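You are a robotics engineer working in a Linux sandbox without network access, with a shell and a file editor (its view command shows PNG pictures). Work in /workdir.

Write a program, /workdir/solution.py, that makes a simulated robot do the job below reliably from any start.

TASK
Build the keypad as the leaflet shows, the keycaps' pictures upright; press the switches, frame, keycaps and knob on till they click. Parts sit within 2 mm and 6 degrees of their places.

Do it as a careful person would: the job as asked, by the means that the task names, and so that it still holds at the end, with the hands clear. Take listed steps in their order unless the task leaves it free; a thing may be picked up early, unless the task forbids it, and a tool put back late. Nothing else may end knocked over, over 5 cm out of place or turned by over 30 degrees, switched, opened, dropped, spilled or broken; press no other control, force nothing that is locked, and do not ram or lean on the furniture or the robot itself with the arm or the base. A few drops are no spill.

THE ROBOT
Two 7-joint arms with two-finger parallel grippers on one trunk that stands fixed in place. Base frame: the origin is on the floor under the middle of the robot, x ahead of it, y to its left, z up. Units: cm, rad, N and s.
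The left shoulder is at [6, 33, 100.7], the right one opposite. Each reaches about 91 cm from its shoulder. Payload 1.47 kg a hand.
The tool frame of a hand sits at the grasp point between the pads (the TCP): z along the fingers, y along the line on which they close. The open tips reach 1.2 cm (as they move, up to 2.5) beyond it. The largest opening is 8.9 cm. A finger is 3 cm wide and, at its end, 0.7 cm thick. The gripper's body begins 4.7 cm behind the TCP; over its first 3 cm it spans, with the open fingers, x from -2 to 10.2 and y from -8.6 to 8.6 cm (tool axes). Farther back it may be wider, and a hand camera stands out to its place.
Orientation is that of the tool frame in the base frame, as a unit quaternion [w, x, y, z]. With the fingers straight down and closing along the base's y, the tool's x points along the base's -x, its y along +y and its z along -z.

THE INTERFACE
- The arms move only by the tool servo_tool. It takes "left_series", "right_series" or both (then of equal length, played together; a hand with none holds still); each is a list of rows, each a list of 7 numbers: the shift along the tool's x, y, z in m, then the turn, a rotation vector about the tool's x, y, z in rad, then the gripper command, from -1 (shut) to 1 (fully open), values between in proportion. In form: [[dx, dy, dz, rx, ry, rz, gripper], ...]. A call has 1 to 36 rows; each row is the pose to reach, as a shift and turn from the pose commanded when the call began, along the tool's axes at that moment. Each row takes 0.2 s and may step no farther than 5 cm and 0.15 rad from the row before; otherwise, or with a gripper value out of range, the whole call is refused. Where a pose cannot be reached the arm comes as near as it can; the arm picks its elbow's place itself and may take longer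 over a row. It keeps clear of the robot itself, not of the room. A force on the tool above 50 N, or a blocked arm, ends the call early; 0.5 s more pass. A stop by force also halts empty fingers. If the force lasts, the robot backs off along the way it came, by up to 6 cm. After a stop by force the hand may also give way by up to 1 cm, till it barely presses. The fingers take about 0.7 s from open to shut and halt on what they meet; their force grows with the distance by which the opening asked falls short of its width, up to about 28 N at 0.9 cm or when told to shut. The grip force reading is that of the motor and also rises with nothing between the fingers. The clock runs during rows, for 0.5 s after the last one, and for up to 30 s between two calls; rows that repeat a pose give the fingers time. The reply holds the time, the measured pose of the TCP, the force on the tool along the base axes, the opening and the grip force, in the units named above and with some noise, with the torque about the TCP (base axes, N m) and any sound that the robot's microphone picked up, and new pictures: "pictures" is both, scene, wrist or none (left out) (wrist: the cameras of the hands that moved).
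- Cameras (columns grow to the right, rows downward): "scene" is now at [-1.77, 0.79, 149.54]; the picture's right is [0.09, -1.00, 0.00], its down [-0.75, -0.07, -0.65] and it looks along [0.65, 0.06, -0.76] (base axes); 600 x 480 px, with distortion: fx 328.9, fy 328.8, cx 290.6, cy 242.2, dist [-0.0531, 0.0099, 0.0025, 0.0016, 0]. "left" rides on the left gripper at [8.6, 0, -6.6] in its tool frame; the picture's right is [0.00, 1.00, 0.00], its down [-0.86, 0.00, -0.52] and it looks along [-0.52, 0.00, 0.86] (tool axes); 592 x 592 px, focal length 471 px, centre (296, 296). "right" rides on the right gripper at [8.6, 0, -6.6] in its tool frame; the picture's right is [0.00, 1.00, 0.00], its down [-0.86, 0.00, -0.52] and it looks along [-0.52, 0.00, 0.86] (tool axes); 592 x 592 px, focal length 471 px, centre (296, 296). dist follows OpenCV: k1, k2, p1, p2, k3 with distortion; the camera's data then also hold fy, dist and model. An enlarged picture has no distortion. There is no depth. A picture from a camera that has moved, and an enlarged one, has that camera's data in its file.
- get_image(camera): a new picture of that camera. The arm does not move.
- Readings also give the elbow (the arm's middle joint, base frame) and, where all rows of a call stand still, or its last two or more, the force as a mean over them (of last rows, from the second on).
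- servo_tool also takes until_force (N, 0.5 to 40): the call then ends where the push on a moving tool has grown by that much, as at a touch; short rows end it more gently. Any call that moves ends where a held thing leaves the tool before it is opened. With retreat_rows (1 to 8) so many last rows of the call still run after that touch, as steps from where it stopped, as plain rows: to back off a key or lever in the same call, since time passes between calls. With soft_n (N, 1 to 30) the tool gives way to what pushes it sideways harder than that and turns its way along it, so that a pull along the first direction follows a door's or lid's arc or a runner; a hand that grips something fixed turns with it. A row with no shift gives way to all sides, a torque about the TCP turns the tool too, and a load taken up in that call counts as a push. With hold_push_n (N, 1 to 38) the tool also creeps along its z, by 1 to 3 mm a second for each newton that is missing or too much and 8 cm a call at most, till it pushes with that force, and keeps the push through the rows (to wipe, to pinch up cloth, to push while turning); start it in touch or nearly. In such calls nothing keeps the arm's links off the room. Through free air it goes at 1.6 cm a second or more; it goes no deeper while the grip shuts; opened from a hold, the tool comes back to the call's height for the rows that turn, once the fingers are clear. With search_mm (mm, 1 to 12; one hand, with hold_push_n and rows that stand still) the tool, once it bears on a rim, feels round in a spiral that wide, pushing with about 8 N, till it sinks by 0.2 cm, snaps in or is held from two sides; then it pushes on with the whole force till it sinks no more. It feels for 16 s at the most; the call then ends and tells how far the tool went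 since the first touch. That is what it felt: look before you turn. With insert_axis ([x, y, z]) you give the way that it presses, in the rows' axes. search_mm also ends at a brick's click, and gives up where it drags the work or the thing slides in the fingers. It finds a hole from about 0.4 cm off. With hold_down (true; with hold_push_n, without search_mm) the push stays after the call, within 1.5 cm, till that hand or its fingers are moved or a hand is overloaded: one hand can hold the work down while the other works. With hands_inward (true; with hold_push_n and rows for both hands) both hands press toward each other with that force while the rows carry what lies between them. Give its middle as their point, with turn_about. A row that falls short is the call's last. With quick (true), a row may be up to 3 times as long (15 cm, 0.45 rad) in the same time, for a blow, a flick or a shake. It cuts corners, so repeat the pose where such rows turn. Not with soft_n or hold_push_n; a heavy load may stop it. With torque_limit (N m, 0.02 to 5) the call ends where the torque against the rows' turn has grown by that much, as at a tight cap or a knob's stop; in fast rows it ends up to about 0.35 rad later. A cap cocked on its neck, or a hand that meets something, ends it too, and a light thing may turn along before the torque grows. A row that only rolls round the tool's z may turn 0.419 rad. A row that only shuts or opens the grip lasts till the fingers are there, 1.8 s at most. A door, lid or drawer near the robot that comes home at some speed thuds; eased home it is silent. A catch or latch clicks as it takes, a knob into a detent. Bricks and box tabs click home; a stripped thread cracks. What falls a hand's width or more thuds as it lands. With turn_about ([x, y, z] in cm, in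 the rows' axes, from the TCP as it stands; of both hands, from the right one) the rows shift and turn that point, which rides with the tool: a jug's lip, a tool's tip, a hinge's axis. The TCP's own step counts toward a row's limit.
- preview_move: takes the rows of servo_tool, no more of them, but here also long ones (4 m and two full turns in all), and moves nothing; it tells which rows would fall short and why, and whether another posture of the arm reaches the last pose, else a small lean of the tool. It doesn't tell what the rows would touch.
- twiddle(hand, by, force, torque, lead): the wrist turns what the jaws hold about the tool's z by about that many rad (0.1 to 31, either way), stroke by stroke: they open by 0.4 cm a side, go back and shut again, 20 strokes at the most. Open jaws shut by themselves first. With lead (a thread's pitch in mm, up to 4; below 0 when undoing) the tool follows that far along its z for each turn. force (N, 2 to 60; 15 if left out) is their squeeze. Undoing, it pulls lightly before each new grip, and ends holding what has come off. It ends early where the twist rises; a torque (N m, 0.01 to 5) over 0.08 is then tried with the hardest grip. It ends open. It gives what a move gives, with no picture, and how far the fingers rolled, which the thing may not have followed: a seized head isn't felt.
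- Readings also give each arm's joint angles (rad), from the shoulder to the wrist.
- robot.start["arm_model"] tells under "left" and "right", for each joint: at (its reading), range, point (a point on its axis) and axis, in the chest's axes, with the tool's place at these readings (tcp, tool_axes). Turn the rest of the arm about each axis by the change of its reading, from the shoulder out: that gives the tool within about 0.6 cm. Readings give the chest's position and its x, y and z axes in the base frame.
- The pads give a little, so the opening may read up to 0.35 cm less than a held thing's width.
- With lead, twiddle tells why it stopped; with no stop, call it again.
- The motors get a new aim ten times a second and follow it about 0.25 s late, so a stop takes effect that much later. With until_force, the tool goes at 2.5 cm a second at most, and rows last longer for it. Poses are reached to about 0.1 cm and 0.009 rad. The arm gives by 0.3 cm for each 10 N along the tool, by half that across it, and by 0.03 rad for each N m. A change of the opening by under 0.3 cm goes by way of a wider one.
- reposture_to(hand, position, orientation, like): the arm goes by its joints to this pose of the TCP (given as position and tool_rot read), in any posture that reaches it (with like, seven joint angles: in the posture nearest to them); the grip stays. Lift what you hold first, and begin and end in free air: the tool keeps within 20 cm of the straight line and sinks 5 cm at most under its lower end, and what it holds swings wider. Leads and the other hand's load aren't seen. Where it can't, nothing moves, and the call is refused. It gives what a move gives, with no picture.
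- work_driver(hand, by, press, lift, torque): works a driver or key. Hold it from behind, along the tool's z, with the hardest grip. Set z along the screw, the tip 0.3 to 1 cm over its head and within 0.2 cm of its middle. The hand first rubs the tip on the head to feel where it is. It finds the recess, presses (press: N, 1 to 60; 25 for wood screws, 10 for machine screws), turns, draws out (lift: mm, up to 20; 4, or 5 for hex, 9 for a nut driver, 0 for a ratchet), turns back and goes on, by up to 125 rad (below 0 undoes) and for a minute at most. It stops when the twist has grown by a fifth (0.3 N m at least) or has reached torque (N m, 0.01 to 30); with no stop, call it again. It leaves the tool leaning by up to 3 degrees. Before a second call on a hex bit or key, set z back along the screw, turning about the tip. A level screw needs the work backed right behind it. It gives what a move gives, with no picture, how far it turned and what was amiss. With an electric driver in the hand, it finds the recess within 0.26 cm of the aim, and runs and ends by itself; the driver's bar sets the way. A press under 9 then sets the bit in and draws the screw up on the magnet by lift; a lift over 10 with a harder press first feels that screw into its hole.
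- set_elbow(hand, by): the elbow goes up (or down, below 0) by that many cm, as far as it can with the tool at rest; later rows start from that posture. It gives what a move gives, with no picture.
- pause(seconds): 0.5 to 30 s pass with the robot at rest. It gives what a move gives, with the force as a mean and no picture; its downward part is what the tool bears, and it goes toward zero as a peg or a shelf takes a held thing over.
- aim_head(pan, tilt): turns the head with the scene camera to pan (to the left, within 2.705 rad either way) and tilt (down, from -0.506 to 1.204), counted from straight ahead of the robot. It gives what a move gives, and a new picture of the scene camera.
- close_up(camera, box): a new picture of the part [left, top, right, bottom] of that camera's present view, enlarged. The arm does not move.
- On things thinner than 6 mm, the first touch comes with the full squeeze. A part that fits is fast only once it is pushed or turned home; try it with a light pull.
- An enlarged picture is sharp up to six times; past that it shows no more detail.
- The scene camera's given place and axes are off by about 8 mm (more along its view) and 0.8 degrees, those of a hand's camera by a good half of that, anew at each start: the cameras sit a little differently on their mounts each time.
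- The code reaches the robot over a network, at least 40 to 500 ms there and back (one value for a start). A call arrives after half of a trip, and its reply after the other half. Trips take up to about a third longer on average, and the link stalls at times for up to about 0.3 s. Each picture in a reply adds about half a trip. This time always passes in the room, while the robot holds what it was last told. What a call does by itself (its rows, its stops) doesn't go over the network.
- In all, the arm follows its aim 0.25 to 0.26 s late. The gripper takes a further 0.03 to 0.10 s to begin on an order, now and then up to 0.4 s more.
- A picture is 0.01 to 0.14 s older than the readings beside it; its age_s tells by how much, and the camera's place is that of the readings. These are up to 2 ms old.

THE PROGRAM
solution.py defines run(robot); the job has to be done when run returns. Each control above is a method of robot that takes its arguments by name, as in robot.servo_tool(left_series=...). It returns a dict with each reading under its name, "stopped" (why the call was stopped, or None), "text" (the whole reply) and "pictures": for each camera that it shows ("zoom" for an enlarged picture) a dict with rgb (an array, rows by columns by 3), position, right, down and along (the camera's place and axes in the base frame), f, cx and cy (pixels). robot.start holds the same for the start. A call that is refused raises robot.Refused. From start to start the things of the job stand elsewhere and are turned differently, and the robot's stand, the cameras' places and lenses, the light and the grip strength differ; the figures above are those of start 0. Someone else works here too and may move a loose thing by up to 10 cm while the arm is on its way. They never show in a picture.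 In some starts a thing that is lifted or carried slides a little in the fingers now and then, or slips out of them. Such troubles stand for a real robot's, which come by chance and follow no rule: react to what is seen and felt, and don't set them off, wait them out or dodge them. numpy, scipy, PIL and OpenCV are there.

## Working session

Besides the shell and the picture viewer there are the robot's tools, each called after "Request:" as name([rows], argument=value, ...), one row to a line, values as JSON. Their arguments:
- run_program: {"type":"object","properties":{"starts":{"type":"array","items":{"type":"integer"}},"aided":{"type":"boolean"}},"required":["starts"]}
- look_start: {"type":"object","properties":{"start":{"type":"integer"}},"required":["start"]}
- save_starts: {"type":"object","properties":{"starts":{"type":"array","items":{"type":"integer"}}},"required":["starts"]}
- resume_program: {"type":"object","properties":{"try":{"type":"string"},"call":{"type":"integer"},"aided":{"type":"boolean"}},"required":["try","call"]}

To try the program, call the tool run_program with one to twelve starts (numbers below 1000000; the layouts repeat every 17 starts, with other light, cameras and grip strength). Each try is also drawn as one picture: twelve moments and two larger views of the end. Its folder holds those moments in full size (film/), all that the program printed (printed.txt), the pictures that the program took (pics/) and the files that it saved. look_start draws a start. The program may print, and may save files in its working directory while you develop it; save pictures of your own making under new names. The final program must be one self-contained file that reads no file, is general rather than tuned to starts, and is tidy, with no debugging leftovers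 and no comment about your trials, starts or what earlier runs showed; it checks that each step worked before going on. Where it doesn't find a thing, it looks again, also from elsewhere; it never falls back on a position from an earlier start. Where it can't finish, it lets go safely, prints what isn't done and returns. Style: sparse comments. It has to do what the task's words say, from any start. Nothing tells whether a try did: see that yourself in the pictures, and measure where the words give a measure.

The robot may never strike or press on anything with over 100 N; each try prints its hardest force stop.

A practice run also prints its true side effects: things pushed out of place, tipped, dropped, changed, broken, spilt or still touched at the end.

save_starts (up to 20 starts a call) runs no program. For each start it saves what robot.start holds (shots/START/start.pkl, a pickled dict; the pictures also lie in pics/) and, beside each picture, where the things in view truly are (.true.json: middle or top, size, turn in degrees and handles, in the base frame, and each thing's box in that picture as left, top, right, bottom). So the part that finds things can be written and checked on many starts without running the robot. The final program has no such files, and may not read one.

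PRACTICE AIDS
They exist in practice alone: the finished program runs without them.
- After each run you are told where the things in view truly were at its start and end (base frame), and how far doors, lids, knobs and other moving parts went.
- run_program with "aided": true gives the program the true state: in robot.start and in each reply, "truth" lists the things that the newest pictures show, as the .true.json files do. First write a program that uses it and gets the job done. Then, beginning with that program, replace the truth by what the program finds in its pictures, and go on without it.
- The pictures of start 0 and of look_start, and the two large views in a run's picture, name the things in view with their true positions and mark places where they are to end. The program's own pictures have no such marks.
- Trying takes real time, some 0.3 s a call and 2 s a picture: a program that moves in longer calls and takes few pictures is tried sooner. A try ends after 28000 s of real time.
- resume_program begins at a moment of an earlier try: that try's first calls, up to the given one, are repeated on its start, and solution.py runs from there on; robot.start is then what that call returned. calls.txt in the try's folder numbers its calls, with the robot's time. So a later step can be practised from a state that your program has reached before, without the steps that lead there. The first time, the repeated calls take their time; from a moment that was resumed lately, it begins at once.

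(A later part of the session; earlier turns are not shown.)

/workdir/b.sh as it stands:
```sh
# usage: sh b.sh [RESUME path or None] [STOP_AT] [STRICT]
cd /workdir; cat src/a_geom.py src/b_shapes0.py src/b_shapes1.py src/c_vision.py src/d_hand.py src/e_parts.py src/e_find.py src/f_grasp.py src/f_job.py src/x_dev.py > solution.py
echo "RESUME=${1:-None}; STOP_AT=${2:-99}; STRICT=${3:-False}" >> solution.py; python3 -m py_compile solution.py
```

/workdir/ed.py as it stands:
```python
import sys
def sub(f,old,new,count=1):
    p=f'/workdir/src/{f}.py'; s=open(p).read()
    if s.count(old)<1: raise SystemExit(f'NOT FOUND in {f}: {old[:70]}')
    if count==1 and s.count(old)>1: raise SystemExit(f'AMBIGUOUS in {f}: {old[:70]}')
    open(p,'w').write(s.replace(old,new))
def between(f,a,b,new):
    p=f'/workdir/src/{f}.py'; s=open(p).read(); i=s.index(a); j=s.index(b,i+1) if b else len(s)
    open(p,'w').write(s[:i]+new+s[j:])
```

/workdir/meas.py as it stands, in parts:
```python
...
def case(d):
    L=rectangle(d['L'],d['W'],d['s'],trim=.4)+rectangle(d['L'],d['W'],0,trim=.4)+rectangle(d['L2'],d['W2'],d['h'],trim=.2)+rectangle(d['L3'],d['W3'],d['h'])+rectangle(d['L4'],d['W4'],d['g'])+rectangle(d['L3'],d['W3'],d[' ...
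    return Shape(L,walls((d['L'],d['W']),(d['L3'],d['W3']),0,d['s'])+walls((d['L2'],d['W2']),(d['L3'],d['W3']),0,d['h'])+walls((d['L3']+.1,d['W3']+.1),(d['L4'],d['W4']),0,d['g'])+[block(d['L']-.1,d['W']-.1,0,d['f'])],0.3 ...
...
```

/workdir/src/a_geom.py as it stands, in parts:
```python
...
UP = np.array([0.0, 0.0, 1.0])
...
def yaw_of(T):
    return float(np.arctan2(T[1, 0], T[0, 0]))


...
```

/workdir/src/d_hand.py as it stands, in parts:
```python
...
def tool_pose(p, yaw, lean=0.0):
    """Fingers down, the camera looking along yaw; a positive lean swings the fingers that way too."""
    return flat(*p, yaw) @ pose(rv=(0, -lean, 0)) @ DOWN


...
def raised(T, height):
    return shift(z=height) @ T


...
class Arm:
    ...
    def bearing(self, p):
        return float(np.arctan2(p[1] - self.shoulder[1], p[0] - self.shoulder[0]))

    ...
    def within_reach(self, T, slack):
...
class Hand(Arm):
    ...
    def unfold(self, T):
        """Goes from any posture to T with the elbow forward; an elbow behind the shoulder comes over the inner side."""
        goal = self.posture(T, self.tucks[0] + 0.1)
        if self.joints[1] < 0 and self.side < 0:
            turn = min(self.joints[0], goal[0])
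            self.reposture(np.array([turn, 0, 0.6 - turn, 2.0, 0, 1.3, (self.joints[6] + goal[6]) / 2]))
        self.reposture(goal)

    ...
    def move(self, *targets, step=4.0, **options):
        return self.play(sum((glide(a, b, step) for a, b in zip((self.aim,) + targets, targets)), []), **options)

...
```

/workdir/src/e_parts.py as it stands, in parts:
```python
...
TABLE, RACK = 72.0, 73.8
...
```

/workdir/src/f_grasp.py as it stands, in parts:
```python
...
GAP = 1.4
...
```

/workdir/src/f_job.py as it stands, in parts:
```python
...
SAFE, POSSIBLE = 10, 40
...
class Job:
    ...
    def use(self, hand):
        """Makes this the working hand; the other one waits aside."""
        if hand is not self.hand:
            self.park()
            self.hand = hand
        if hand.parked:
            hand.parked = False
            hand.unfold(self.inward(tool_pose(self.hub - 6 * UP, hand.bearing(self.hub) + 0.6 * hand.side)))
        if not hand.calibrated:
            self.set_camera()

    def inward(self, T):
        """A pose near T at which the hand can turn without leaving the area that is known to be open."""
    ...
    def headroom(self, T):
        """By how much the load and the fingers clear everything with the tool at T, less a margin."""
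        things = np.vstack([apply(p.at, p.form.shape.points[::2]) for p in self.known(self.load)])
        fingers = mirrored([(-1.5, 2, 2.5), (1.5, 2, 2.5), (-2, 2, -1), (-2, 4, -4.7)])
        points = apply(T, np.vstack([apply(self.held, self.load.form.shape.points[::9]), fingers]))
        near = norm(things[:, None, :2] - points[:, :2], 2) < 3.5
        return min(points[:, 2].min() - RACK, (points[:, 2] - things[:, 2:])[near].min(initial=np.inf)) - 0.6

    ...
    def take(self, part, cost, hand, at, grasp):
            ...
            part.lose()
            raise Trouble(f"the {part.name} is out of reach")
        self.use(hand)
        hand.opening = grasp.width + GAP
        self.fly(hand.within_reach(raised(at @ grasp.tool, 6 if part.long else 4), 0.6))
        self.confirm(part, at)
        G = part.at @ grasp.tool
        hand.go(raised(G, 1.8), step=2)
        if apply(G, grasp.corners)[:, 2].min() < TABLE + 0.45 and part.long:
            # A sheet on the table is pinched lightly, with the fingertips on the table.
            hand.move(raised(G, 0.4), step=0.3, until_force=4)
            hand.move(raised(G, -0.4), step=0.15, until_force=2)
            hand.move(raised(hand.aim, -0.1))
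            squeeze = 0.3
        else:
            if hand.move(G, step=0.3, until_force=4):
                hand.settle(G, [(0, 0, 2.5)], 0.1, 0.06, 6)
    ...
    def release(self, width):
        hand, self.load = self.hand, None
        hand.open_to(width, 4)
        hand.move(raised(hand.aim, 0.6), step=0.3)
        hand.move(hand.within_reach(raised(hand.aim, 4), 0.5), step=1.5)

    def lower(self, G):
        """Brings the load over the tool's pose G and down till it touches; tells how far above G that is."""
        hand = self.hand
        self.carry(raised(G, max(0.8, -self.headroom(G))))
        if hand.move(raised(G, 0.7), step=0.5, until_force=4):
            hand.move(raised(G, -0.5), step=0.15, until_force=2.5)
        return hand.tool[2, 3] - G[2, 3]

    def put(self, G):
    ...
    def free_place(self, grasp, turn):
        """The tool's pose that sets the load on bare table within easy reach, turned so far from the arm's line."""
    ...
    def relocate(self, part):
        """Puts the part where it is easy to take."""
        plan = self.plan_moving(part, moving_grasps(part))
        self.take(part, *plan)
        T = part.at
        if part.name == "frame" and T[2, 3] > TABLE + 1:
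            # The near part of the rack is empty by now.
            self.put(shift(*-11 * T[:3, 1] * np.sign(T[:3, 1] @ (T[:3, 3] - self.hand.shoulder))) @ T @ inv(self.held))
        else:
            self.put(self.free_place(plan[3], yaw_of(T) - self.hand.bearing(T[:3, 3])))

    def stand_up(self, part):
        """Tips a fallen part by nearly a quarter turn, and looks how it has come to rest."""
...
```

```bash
        part.lose()
        self.examine(part.last[:3, 3])

    def recover(self):
        """Puts back what the hand still holds, and lets go."""
        hand, part = self.hand, self.load
        if part is not None:
            hand.open_to(hand.opening, 3)
            try:
                if hand.gripping:
                    self.lower(part.at @ inv(self.held))
            except self.mishaps:
                hand.open_to(hand.opening, 3)
                if hand.gripping:
                    hand.move(raised(hand.aim, -8), step=0.4, until_force=3)
            if not hand.gripping or apart(hand.tool @ self.held, part.at) > 1:
                part.lose()
        self.release(min(8.9, hand.width + (GAP if part else 0)))

    # ------------------------------------------------------------ the case

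    def choose_site(self, case):
        """A place for the case that the hands reach well, facing the robot, with the fewest parts in the way."""
        hands = [h for h in self.hands
                 if any(h is min(self.hands, key=lambda g: norm(p.at[:3, 3] - g.shoulder)) for p in self.loose)]
        for hand in hands:
            if not hand.calibrated:
                self.use(hand)
        board = self.parts[2]
        for part in self.loose:
            if part.long:
                part.at = part.nearest(part.at, yaw_of(board.at))
        small = np.array([p.at[:3, 3] for p in self.loose if not p.long])
        room, grid = self.bench.room([p.corners(p.at) for p in self.loose if p.long]), self.grid(25)
        rim = np.array([(x, y, 0) for x in np.linspace(-7.6, 7.6, 9) for y in (-2.6, 0, 2.6)])
        front, sites = np.arctan2(self.hub[1], self.hub[0]) - np.pi / 2, []
        for turn in np.linspace(-1.5, 1.5, 13):
            R = flat(0, 0, 0, front + turn)
            P = grid[:, None] + apply(R, rim)
            far = np.array([norm((P[:, [4, 22]] - h.shoulder)[..., :2], 2) for h in hands])
            gap = case.gap(apply(inv(R), small - grid[:, None]))
            cost = (0.7 * abs(turn) + 3 * np.maximum(0, far.max((0, 2)) - 66) + 3 * np.maximum(0, 44 - far.min((0, 2)))
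                    + 6 * np.maximum(0, 2 - room(P).min(1)) + 4 * np.maximum(0, -1 - self.on_table(P).min(1))
                    + (3 * (gap < 2.6) + 0.4 * np.clip(4 - gap, 0, 1.4)).sum(1))
            sites.append((cost.min(), shift(*grid[cost.argmin()]) @ R))
        self.site = min(sites, key=lambda s: s[0])[1]

    def place_case(self, case):
        self.take(case, *self.plan_moving(case, moving_grasps(case)))
        self.put(self.site @ inv(self.held))
        views = [self.keypad_view(side) for side in (1, -1)]
        self.see_keypad(views[1])
        self.face_case(views)

    # ------------------------------------------------------------ fitting

    def sight(self):
        """Looks at the load and at the keypad in one picture, and brings both poses up to date."""
        hand, part, case = self.hand, self.load, self.case
        seat = shift(*part.seat)
        offsets = [(x, y, 6) for x in (0, -0.9, 0.9) for y in (-7, 7, -6, 6)] if part.long else [(0, 0, 3)]
        self.carry(max((case.at @ shift(*offset) @ seat @ inv(self.held) for offset in offsets),
                       key=lambda T: 9 * self.mate_gap([T]) + min(2, hand.slack(T)) - 0.01 * apart(T, hand.aim)))
        view, expected = hand.look(), hand.tool @ self.held
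        close = view if part.long else hand.look(np.vstack([part.corners(expected, 0.5), part.corners(case.at @ seat, 1.5)]))
        T, agree = fit(part.shape, expected, [close], part.freedoms, 0.25)
        if agree < 0.45 or norm((T - expected)[:3, 3]) > (0.2 if part.long else 0.13):
            raise Trouble(f"the {part.name} has slid in the fingers")
        self.see_keypad(view, [(part.shape, T)])
        if not part.long:
            case.at = fit(case.shape, case.at, [close], (TX, TY), 0.05, [(part.shape, T)])[0]
        self.held = inv(hand.tool) @ T

    def line_up(self):
        """Brings the load just over its seat; gives the tool's pose with the load at home, and points to steer by."""
        hand, part = self.hand, self.load
        home = self.case.at @ shift(*part.seat) @ inv(self.held)
        marks = apply(self.held, [(-6.4, 0, 0), (6.4, 0, 0)] if part.long else [(0, 0, 0)])
        if part.long:
            hand.travel(raised(home, 4), 2.5, self.steer)
        hand.go(raised(home, 3), raised(home, part.lip + 0.25), step=1.5)
        hand.settle(raised(home, part.lip + 0.25), marks, 0.04 if part.long else 0.025)
        return home, marks

    def feel(self, x, yaw, height, force=2.5, opening=0.0):
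        """Presses the fingertips on the keypad; tells by how much it is higher there than it should be."""
        hand = self.hand
        G = self.case.at @ tool_pose((x, 0, height + tip_length(opening)), yaw)
        G = min((G, G @ flat(0, 0, 0, np.pi)), key=lambda T: abs(hand.roll(T) - hand.joints[6]))
        if apart(hand.aim, G) > 1.5:
            hand.opening = opening
            hand.go(raised(hand.aim, max(0, TABLE + 8.5 - hand.aim[2, 3])))
            hand.travel(raised(G, TABLE + 8.5 - G[2, 3]))
        hand.go(raised(G, 1.5), step=2)
        if hand.move(raised(G, 0.4), step=0.3, until_force=force) or not hand.stopped:
            hand.move(raised(G, -0.3 - 0.04 * force), step=0.08, until_force=force)
        return hand.tool[2, 3] - G[2, 3]

    def rub(self, x, size):
        """Drags what is under the fingertips toward the keypad's middle and to both sides."""
        start, R = self.hand.aim, self.case.at[:3, :3]
        steps = [(0, 0)] * 4 + [(0.5, 0), (1, 0), (1, 0.5), (1, 1), (1, 1), (1, 0), (1, -0.5), (1, -1), (1, -1), (1, 0)]
        self.hand.send([shift(*R @ (-np.sign(x) * a * size, b * size, 0)) @ start for a, b in steps], hold_push_n=2)

    def lay(self, part):
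        """Lets a thin part drop into the case from just above, and makes sure that it lies flat."""
        hand, (spots, yaw) = self.hand, FEELS[part.name]
        home, marks = self.line_up()
        G = raised(home, part.release - part.seat[2])
        if hand.move(G, step=0.3, until_force=3):
            hand.settle(G, marks, 0.03, 0.05)
        self.release(part.grip[2] + 0.7)
        part.lose()
        for x in spots:
            for size in (0.15, 0.25, 0.4, None):
                high = self.feel(x, yaw, part.seat[2] + part.face[0, 2])
                if abs(high) < 0.12:
                    break
                if high < 0 or size is None:
                    raise Trouble(f"the {part.name} does not lie flat in its place")
                self.rub(x, size)

    def press(self, part):
        """Presses the part on till it clicks."""
        hand, clicks = self.hand, self.hand.clicks
        home = self.line_up()[0]

        def outside():
            return hand.clicks == clicks and hand.tool[2, 3] > home[2, 3] + 0.55 * part.lip

        hand.move(raised(home, -1.2), step=0.1, until_force=part.force)
        if outside():
            hand.send([hand.aim] * 4, hold_push_n=part.force + 4, search_mm=3)
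        if outside():
            raise Trouble(f"the {part.name} does not go on")
        self.release(part.grip[2] + 0.9)
        if hand.clicks == clicks:
            yaw, opening = (0, 3.2) if part.long else (np.pi / 2, 0)
            high = self.feel(part.seat[0], yaw, part.seat[2] + part.size[2], 30, opening)
            if hand.clicks == clicks and abs(high) > 0.1:
                part.at = self.case.at @ shift(*part.seat + high * UP)
                raise Trouble(f"the {part.name} does not click")

    def install(self, part):
        plan = self.plan_fitting(part) if part.upright else None
        if plan is None or plan[0] >= (SAFE if part.tries % 3 else POSSIBLE):
            return self.stand_up(part) if part.form.tilt else self.relocate(part)
        self.take(part, *plan)
        self.sight()
        (self.lay if part.release else self.press)(part)
        self.loose.remove(part)
        self.case.take_on(part)

    def next_step(self):
        """The part to deal with next, and how."""
        for part in [self.case] + self.loose:
            if part.at is None:
                return part, self.locate
        if self.site is None:
            return self.case, self.choose_site
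        if apart(self.case.at, self.site) < 4:
            return self.loose[0], self.install
        for part in self.loose:
            if not part.long and self.case.gap(apply(inv(self.site), part.at[:3, 3])) < 2.4:
                return part, self.relocate
        return self.case, self.place_case

    def advance(self):
        part, step = self.next_step()
        part.tries += 1
        if part.tries > 16:
            raise Stuck(f"the {part.name} could not be fitted")
        try:
            step(part)
        except self.mishaps as trouble:
            print(trouble)
            self.recover()

    def inspect(self):
        """Reads the pictures on the finished keypad."""
        view = self.keypad_view(1)
        self.see_keypad(view)
        for part in self.parts:
            if part.name in ICONS:
                seat = self.case.at @ shift(*part.seat)
                icon, T, _ = read_icon(view, seat[:3, 3], 0.3)
                if icon != part.name or apart(T, seat) > 1.5:
                    raise Stuck(f"the {part.name} keycap does not show upright in its place")


def run(robot):
    job = Job(robot)
    try:
        job.survey()
        while job.loose:
            job.advance()
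        job.inspect()
        print("The keypad is built.")
    except (Stuck, *job.mishaps) as trouble:
        print(f"Not finished: {trouble}. Not fitted: {', '.join(part.name for part in job.loose) or 'nothing'}.")
    finally:
        try:
            job.recover()
            job.park()
        except job.mishaps as trouble:
            print(f"The hand is not parked: {trouble}")
E
cat > /tmp/e.py <<'E'
import sys; sys.path.insert(0,'/workdir')
from ed import *
sub('a_geom','''    """A step did not work."""
''','''    """A step did not work, and may be tried again."""


class Stuck(Exception):
    """The job cannot be finished."""
''')
sub('d_hand','''    def slack(self, T):''','''    def wound_up(self, T):
        return abs(self.roll(T) - 0.1) > 2.8

    def slack(self, T):''')
sub('d_hand','''        return min(ARM - stretch, stretch - 26)
''','''        return min(ARM - stretch, stretch - 26)

    def within_reach(self, T, slack):
        for _ in range(80):
            if self.slack(T) >= slack:
                break
            far = norm((T[:3, 3] - self.shoulder)[:2]) > 45
            T = shift(*heading(self.bearing(T[:3, 3])) * (-0.5 if far else 0.5)) @ T
        return T
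''')
sub('d_hand','''robot, name, MOUNT.copy()
''','''robot, name, MOUNT
        self.rest = tool_pose((56, 38, 102), 0.9) if name == "left" else tool_pose((50, -29, 106), -0.3)
''')
sub('d_hand','''        self.stopped = reply.get("stopped")
''','''        self.stopped = reply.get("stopped")

    @property
    def gripping(self):
        return self.width > self.opening + 0.12
''')
between('d_hand','    def travel(','    def settle(','''    def travel(self, T, step=4.0, steer=None):
        """Goes to T through free air with the elbow in, away from the room; steer may change the way there."""
        if apart(T, self.aim) < 0.25:
            return
        poses, tucks = self.route(T, step)
        change = max(self.tucks[0] - min(tucks), min(0, self.tucks[1] - max(tucks)))
        if abs(change) > 0.05:
            if steer:
                self.move(raised(self.aim, 0.5 + 3 * min(0.6, abs(change))), step=1.5)
            self.set_tuck(tucks[0] + change + 0.08 * np.sign(change))
            poses, tucks = self.route(T, step)
            if min(tucks) < self.tucks[0] - 0.2 and not steer:
                return self.unfold(T)
        if not self.play(steer([self.aim] + poses) if steer else poses):
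            raise Trouble(f"the {self.name} hand did not get through ({self.stopped})")

''')
sub('e_parts','''    If it misses its seat, it rests higher by lip. It is let go at the height release or, with none, pressed home."""

    def __init__(self, name, shape, size, period, face, tint, grip=None, seat=None, lip=None, release=None):''','''    If it misses its seat, it rests higher by lip. It is let go at the height release or, with none, pressed home."""

    def __init__(self, name, shape, size, period, face, tint, grip=None, seat=None, lip=None, release=None, force=8):''')
sub('e_parts','''self.grip, self.seat, self.lip, self.release = grip, seat, lip, release''','''self.grip, self.seat, self.lip, self.release, self.force = grip, seat, lip, release, force''')
sub('e_parts','''        self.at, self.near, self.tilt, self.form, self.forms = None, None, 0, self, [self]
''','''        self.at, self.last, self.tries = None, None, 0
        self.tilt, self.form, self.forms = 0, self, [self]

    @property
    def level(self):
        return self.at[2, 2] > 0.9975

    @property
    def upright(self):
        return self.level and not self.form.tilt
''')
between('e_parts','    def lose(','    def corners(','''    def lose(self):
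        self.at, self.last = None, self.at

    def take_on(self, part):
        """Makes the fitted part a piece of this one."""
        self.shape = self.shape.plus(part.shape.moved(shift(*part.seat)))
        self.size = tuple(np.maximum(self.size, part.size + part.seat[2] * UP))
        self.grip = (0, 0.4, self.size[1])
        if part.long:
            self.period = max(self.period, part.period)
        if part.name == "frame":
            self.face, self.tint = part.face + part.seat, part.tint

    def gap(self, P):
        """How far points of the part's frame are from its outline."""
        return norm(np.maximum(0, np.abs(P[..., :2]) - np.divide(self.size[:2], 2)), -1)

''')
sub('e_parts','(x, 0, 1.2), 0.51)','(x, 0, 1.2), 0.51, force=18)')
sub('e_find','''def recognise(''','''def surroundings(place):
    return place + np.array(list(itertools.product((-2, 2), (-2, 2), (0, 1.8))))


def recognise(''')
E
python3 /tmp/e.py
sed -i 's/src\/e_find.py src\/f_job.py/src\/e_find.py src\/f_grasp.py src\/f_job.py/' b.sh bx.sh; sed -i "s/'e_find','f_job'/'e_find','f_grasp','f_job'/" lib.py
cat > src/x_dev.py <<'E'


import pickle, time, sys, os, traceback
np.set_printoptions(precision=2,suppress=True,linewidth=170)
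LOG=[]; OUT=[]
def P(*a): OUT.append(' '.join(map(str,a)))
class Rec:
    def __init__(s,robot): s._r=robot; s.start=robot.start; s.Refused=robot.Refused; s.n=0; s.seen=[]; s.t=0
    def __getattr__(s,k):
        f=getattr(s._r,k)
        def g(**kw):
            try: r=f(**kw)
            except s.Refused as e: P('      # REFUSED',k,str(e)[:200]); raise
            s.n+=1; s.t=r.get('time_s',s.t)
            if r.get('truth'): s.seen=r['truth']
            q=dict(r)
            if q.get('pictures'): q['pictures']={c:{**p,'rgb':cv2.imencode('.jpg',p['rgb'],[1,97])[1]} for c,p in q['pictures'].items()}
            LOG.append((k,kw,q))
            ex=[l for l in r['text'].split('\n') if not l.startswith(('time_s','left_','right_','chest','head pan','left joints','right joints')) and "stops so far" not in l and "times; it has" not in l and 'as much as was asked' not in l]
            if kw.get('until_force',0)>4.5 or 'hold_push_n' in kw:
                h='left' if 'left_series' in kw else 'right'; ex=[f"uf{kw.get('until_force')} z{r[h+'_position'][2]-72:.2f} F{r[h+'_ft_force']} M{r[h+'_ft_torque']} w{r[h+'_grip_width']}"]+[e[:150] for e in ex]
            if 'right_elbow' in r and r['right_elbow'][1]<-31: ex.append(f"ELBOW {r['right_elbow']}")
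            if ex and k not in('get_image','close_up'): P('      #',s.n,k,' / '.join(ex)[:300])
            return r
        return g
def desc(T): return 'None' if T is None else f"{T[:3,3].round(2)}rv{np.degrees(rotvec(T)).round(1)}"
def short(a):
    if isinstance(a,Part): return a.name+(str(a.tilt) if a.tilt else '')
    if isinstance(a,Hand): return a.name[0].upper()
    if isinstance(a,Grasp): return f'G(w{a.width:.2f},l{a.lean:.2f})'
    if isinstance(a,np.ndarray): return desc(a) if a.shape==(4,4) else str(a.round(2)) if a.size<4 else '.'
    if isinstance(a,(tuple,list)): return '('+','.join(map(short,a))+')' if len(a)<5 else '.'
    if isinstance(a,(float,np.floating)): return f'{a:.3f}'
    if isinstance(a,(str,int,bool,type(None),np.bool_)): return str(a)
    return '.'
REC=[None]
def trace(owner,name,args=True,ind='  ',only=None):
    f=getattr(owner,name) if not isinstance(owner,dict) else owner[name]
    def g(*a,**k):
        try: r=f(*a,**k)
        except Trouble as e: P(ind+name,REC[0].n,'TROUBLE',e); raise
        if only is None or sys._getframe(1).f_code.co_name in only: P(ind+name,REC[0].n,*([short(x) for x in a if short(x)!='.'] if args else []),'->',short(r))
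        return r
    if isinstance(owner,dict): owner[name]=g
    else: setattr(owner,name,g)
def truth_near(T):
    ts=[t for t in REC[0].seen if t['name'] not in('parts rest','leaflet') and norm(np.subtract(t['centre'][:2],T[:2,3]))<7]
    out=[]
    for t in ts:
        c=apply(inv(T),t['centre']); out.append(f"{t['name'].split()[-1]}({c[0]:.1f},{c[1]:.1f},z{t['foot_top_z'][0]-72:.1f}-{t['foot_top_z'][1]-72:.1f},y{np.degrees(wrap(np.radians(t['yaw'])-yaw_of(T))):.0f},t{t['tilt']})")
    P('    truth',*out)
RUN=run
def run(robot):
    rec=REC[0]=Rec(robot); t0=time.process_time()
    for n in 'take lower feel rub locate examine set_camera confirm free_place'.split(): trace(Job,n)
    trace(Job,'line_up',False)
    trace(Hand,'settle',False,'    ')
    trace(globals(),'find',True,'    ',('spot_long','confirm')); trace(globals(),'recognise',False,'    '); trace(Part,'refit',False,'    ',('confirm',))
    f0=fit
    def fit2(shape,T,views,*a,**k):
        r=f0(shape,T,views,*a,**k)
        if sys._getframe(1).f_code.co_name in ('sight','see_keypad'): P('    fit',sys._getframe(1).f_code.co_name,desc(inv(T)@r[0]),round(r[1],2))
        return r
    globals()['fit']=fit2
    adv=Job.advance; sv=Job.survey
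    def advance(job):
        part,step=job.next_step(); checkpoint(job,f'{step.__name__} {short(part.form)}')
        if 'HOOK' in globals(): HOOK(job,part,step)
        if len(job.parts)-1-len(job.loose)>=STOP_AT: raise Stuck('dev stop')
        adv(job)
        if step.__name__=='install' and job.case.at is not None and part not in job.loose and part.name in('plate','frame','knob'): truth_near(job.case.at)
    def survey(job):
        if RESUME: return restore(job,RESUME)
        sv(job); P('mount',desc(inv(MOUNT)@job.hand.mount))
        for p in job.parts: P('  ',short(p.form),desc(p.at))
    Job.advance,Job.survey=advance,survey
    if RESUME: rec.start={**robot.start,**pickle.load(open(RESUME,'rb'))['start']}
    try: globals().get('MAIN',RUN)(rec)
    except Exception: P(traceback.format_exc()[-1200:]); print(traceback.format_exc()[-160:])
    finally:
        pickle.dump(LOG,open('log.pkl','wb')); open('trace.txt','w').write('\n'.join(OUT)+'\n'); print('calls',rec.n,'cpu',round(time.process_time()-t0))
def checkpoint(job,k):
    st={'parts':[(p.at,p.last,p.forms.index(p.form),p.tries) for p in job.parts],'built':[i for i,p in enumerate(job.parts) if i and p not in job.loose],'mounts':[(h.mount,h.calibrated,h.parked,h.opening) for h in job.hands],'hand':job.hands.index(job.hand),'site':job.site,'hub':job.hub,
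        'bench':(job.bench.origin,job.bench.fixed),'area':job.area,'start':{k:v for k,v in REC[0].start.items() if k in('arm_model','chest position','head pan, tilt','pictures')}}
    st['start']['pictures']={c:{**p,'rgb':np.zeros((len(p['rgb']),1),np.uint8)} for c,p in st['start']['pictures'].items()}
    pickle.dump(st,open(f'cp{REC[0].n+BASE[0]}.pkl','wb')); P('== cp',REC[0].n+BASE[0],'t',REC[0].t,k)
BASE=[0]
def restore(job,path):
    st=pickle.load(open(path,'rb')); BASE[0]=int(path.split('cp')[-1][:-4])
    for p,s in zip(job.parts,st['parts']): p.at,p.last,p.form,p.tries=s[0],s[1],p.forms[s[2]],s[3]
    for i in st['built']: p=job.parts[i]; job.loose.remove(p); job.case.take_on(p)
    for h,m in zip(job.hands,st['mounts']): h.mount,h.calibrated,h.parked,h.opening=m
    job.hand=job.hands[st['hand']]; job.site=st['site']; job.hub=st['hub']
    job.bench=Bench.__new__(Bench); job.bench.origin,job.bench.fixed=st['bench']; job.area=st['area']; job.mark_area()
E
sh b.sh; python3 -m pyflakes solution.py 2>&1 | head
```

```text
python3.13: No module named pyflakes
```

```bash
cd /workdir && cat > /tmp/e.py <<'E'
import sys; sys.path.insert(0,'/workdir')
from ed import *
sub('f_job','< TABLE + 0.45 and part.long:','< TABLE + 0.45 and part.release:')
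sub('f_job','self.release(min(8.9, hand.width + (GAP if part else 0)))','self.release(hand.opening if part is None else max(hand.width, hand.opening + 0.9) + GAP)')
sub('f_job','''        return min(points[:, 2].min() - RACK, (points''','''        ground = RACK if self.case.at is not None else TABLE + self.case.size[2] + 0.3
        return min(points[:, 2].min() - ground, (points''')
sub('f_job','''hand.unfold(self.inward(tool_pose(self.hub - 6 * UP, hand.bearing(self.hub) + 0.6 * hand.side)))''','''hand.unfold(hand.within_reach(tool_pose(self.hub - 6 * UP, hand.bearing(self.hub) + 0.6 * hand.side), 8))''')
sub('f_job','(SAFE if part.tries % 3 else POSSIBLE)','(POSSIBLE if part.placed else SAFE)',2)
sub('f_job','''            self.put(self.free_place(plan[3], yaw_of(T) - self.hand.bearing(T[:3, 3])))
''','''            self.put(self.free_place(plan[3], yaw_of(T) - self.hand.bearing(T[:3, 3])))
        part.placed = True
''')
sub('f_job','''        if hand.move(raised(G, 0.4), step=0.3, until_force=force) or not hand.stopped:
''','''        hand.move(raised(G, 0.4), step=0.3, until_force=force)
        if not hand.stopped:
''')
sub('f_job','''        if hand.move(raised(G, 0.7), step=0.5, until_force=4):
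''','''        hand.move(raised(G, 0.7), step=0.5, until_force=4)
        if not hand.stopped:
''')
sub('e_parts','self.at, self.last, self.tries = None, None, 0','self.at, self.last, self.placed, self.tries = None, None, False, 0')
sub('e_parts','self.at, self.last = None, self.at','self.at, self.last, self.placed = None, self.at, False')
E
python3 /tmp/e.py; sh b.sh
```

```text
(no output)
```

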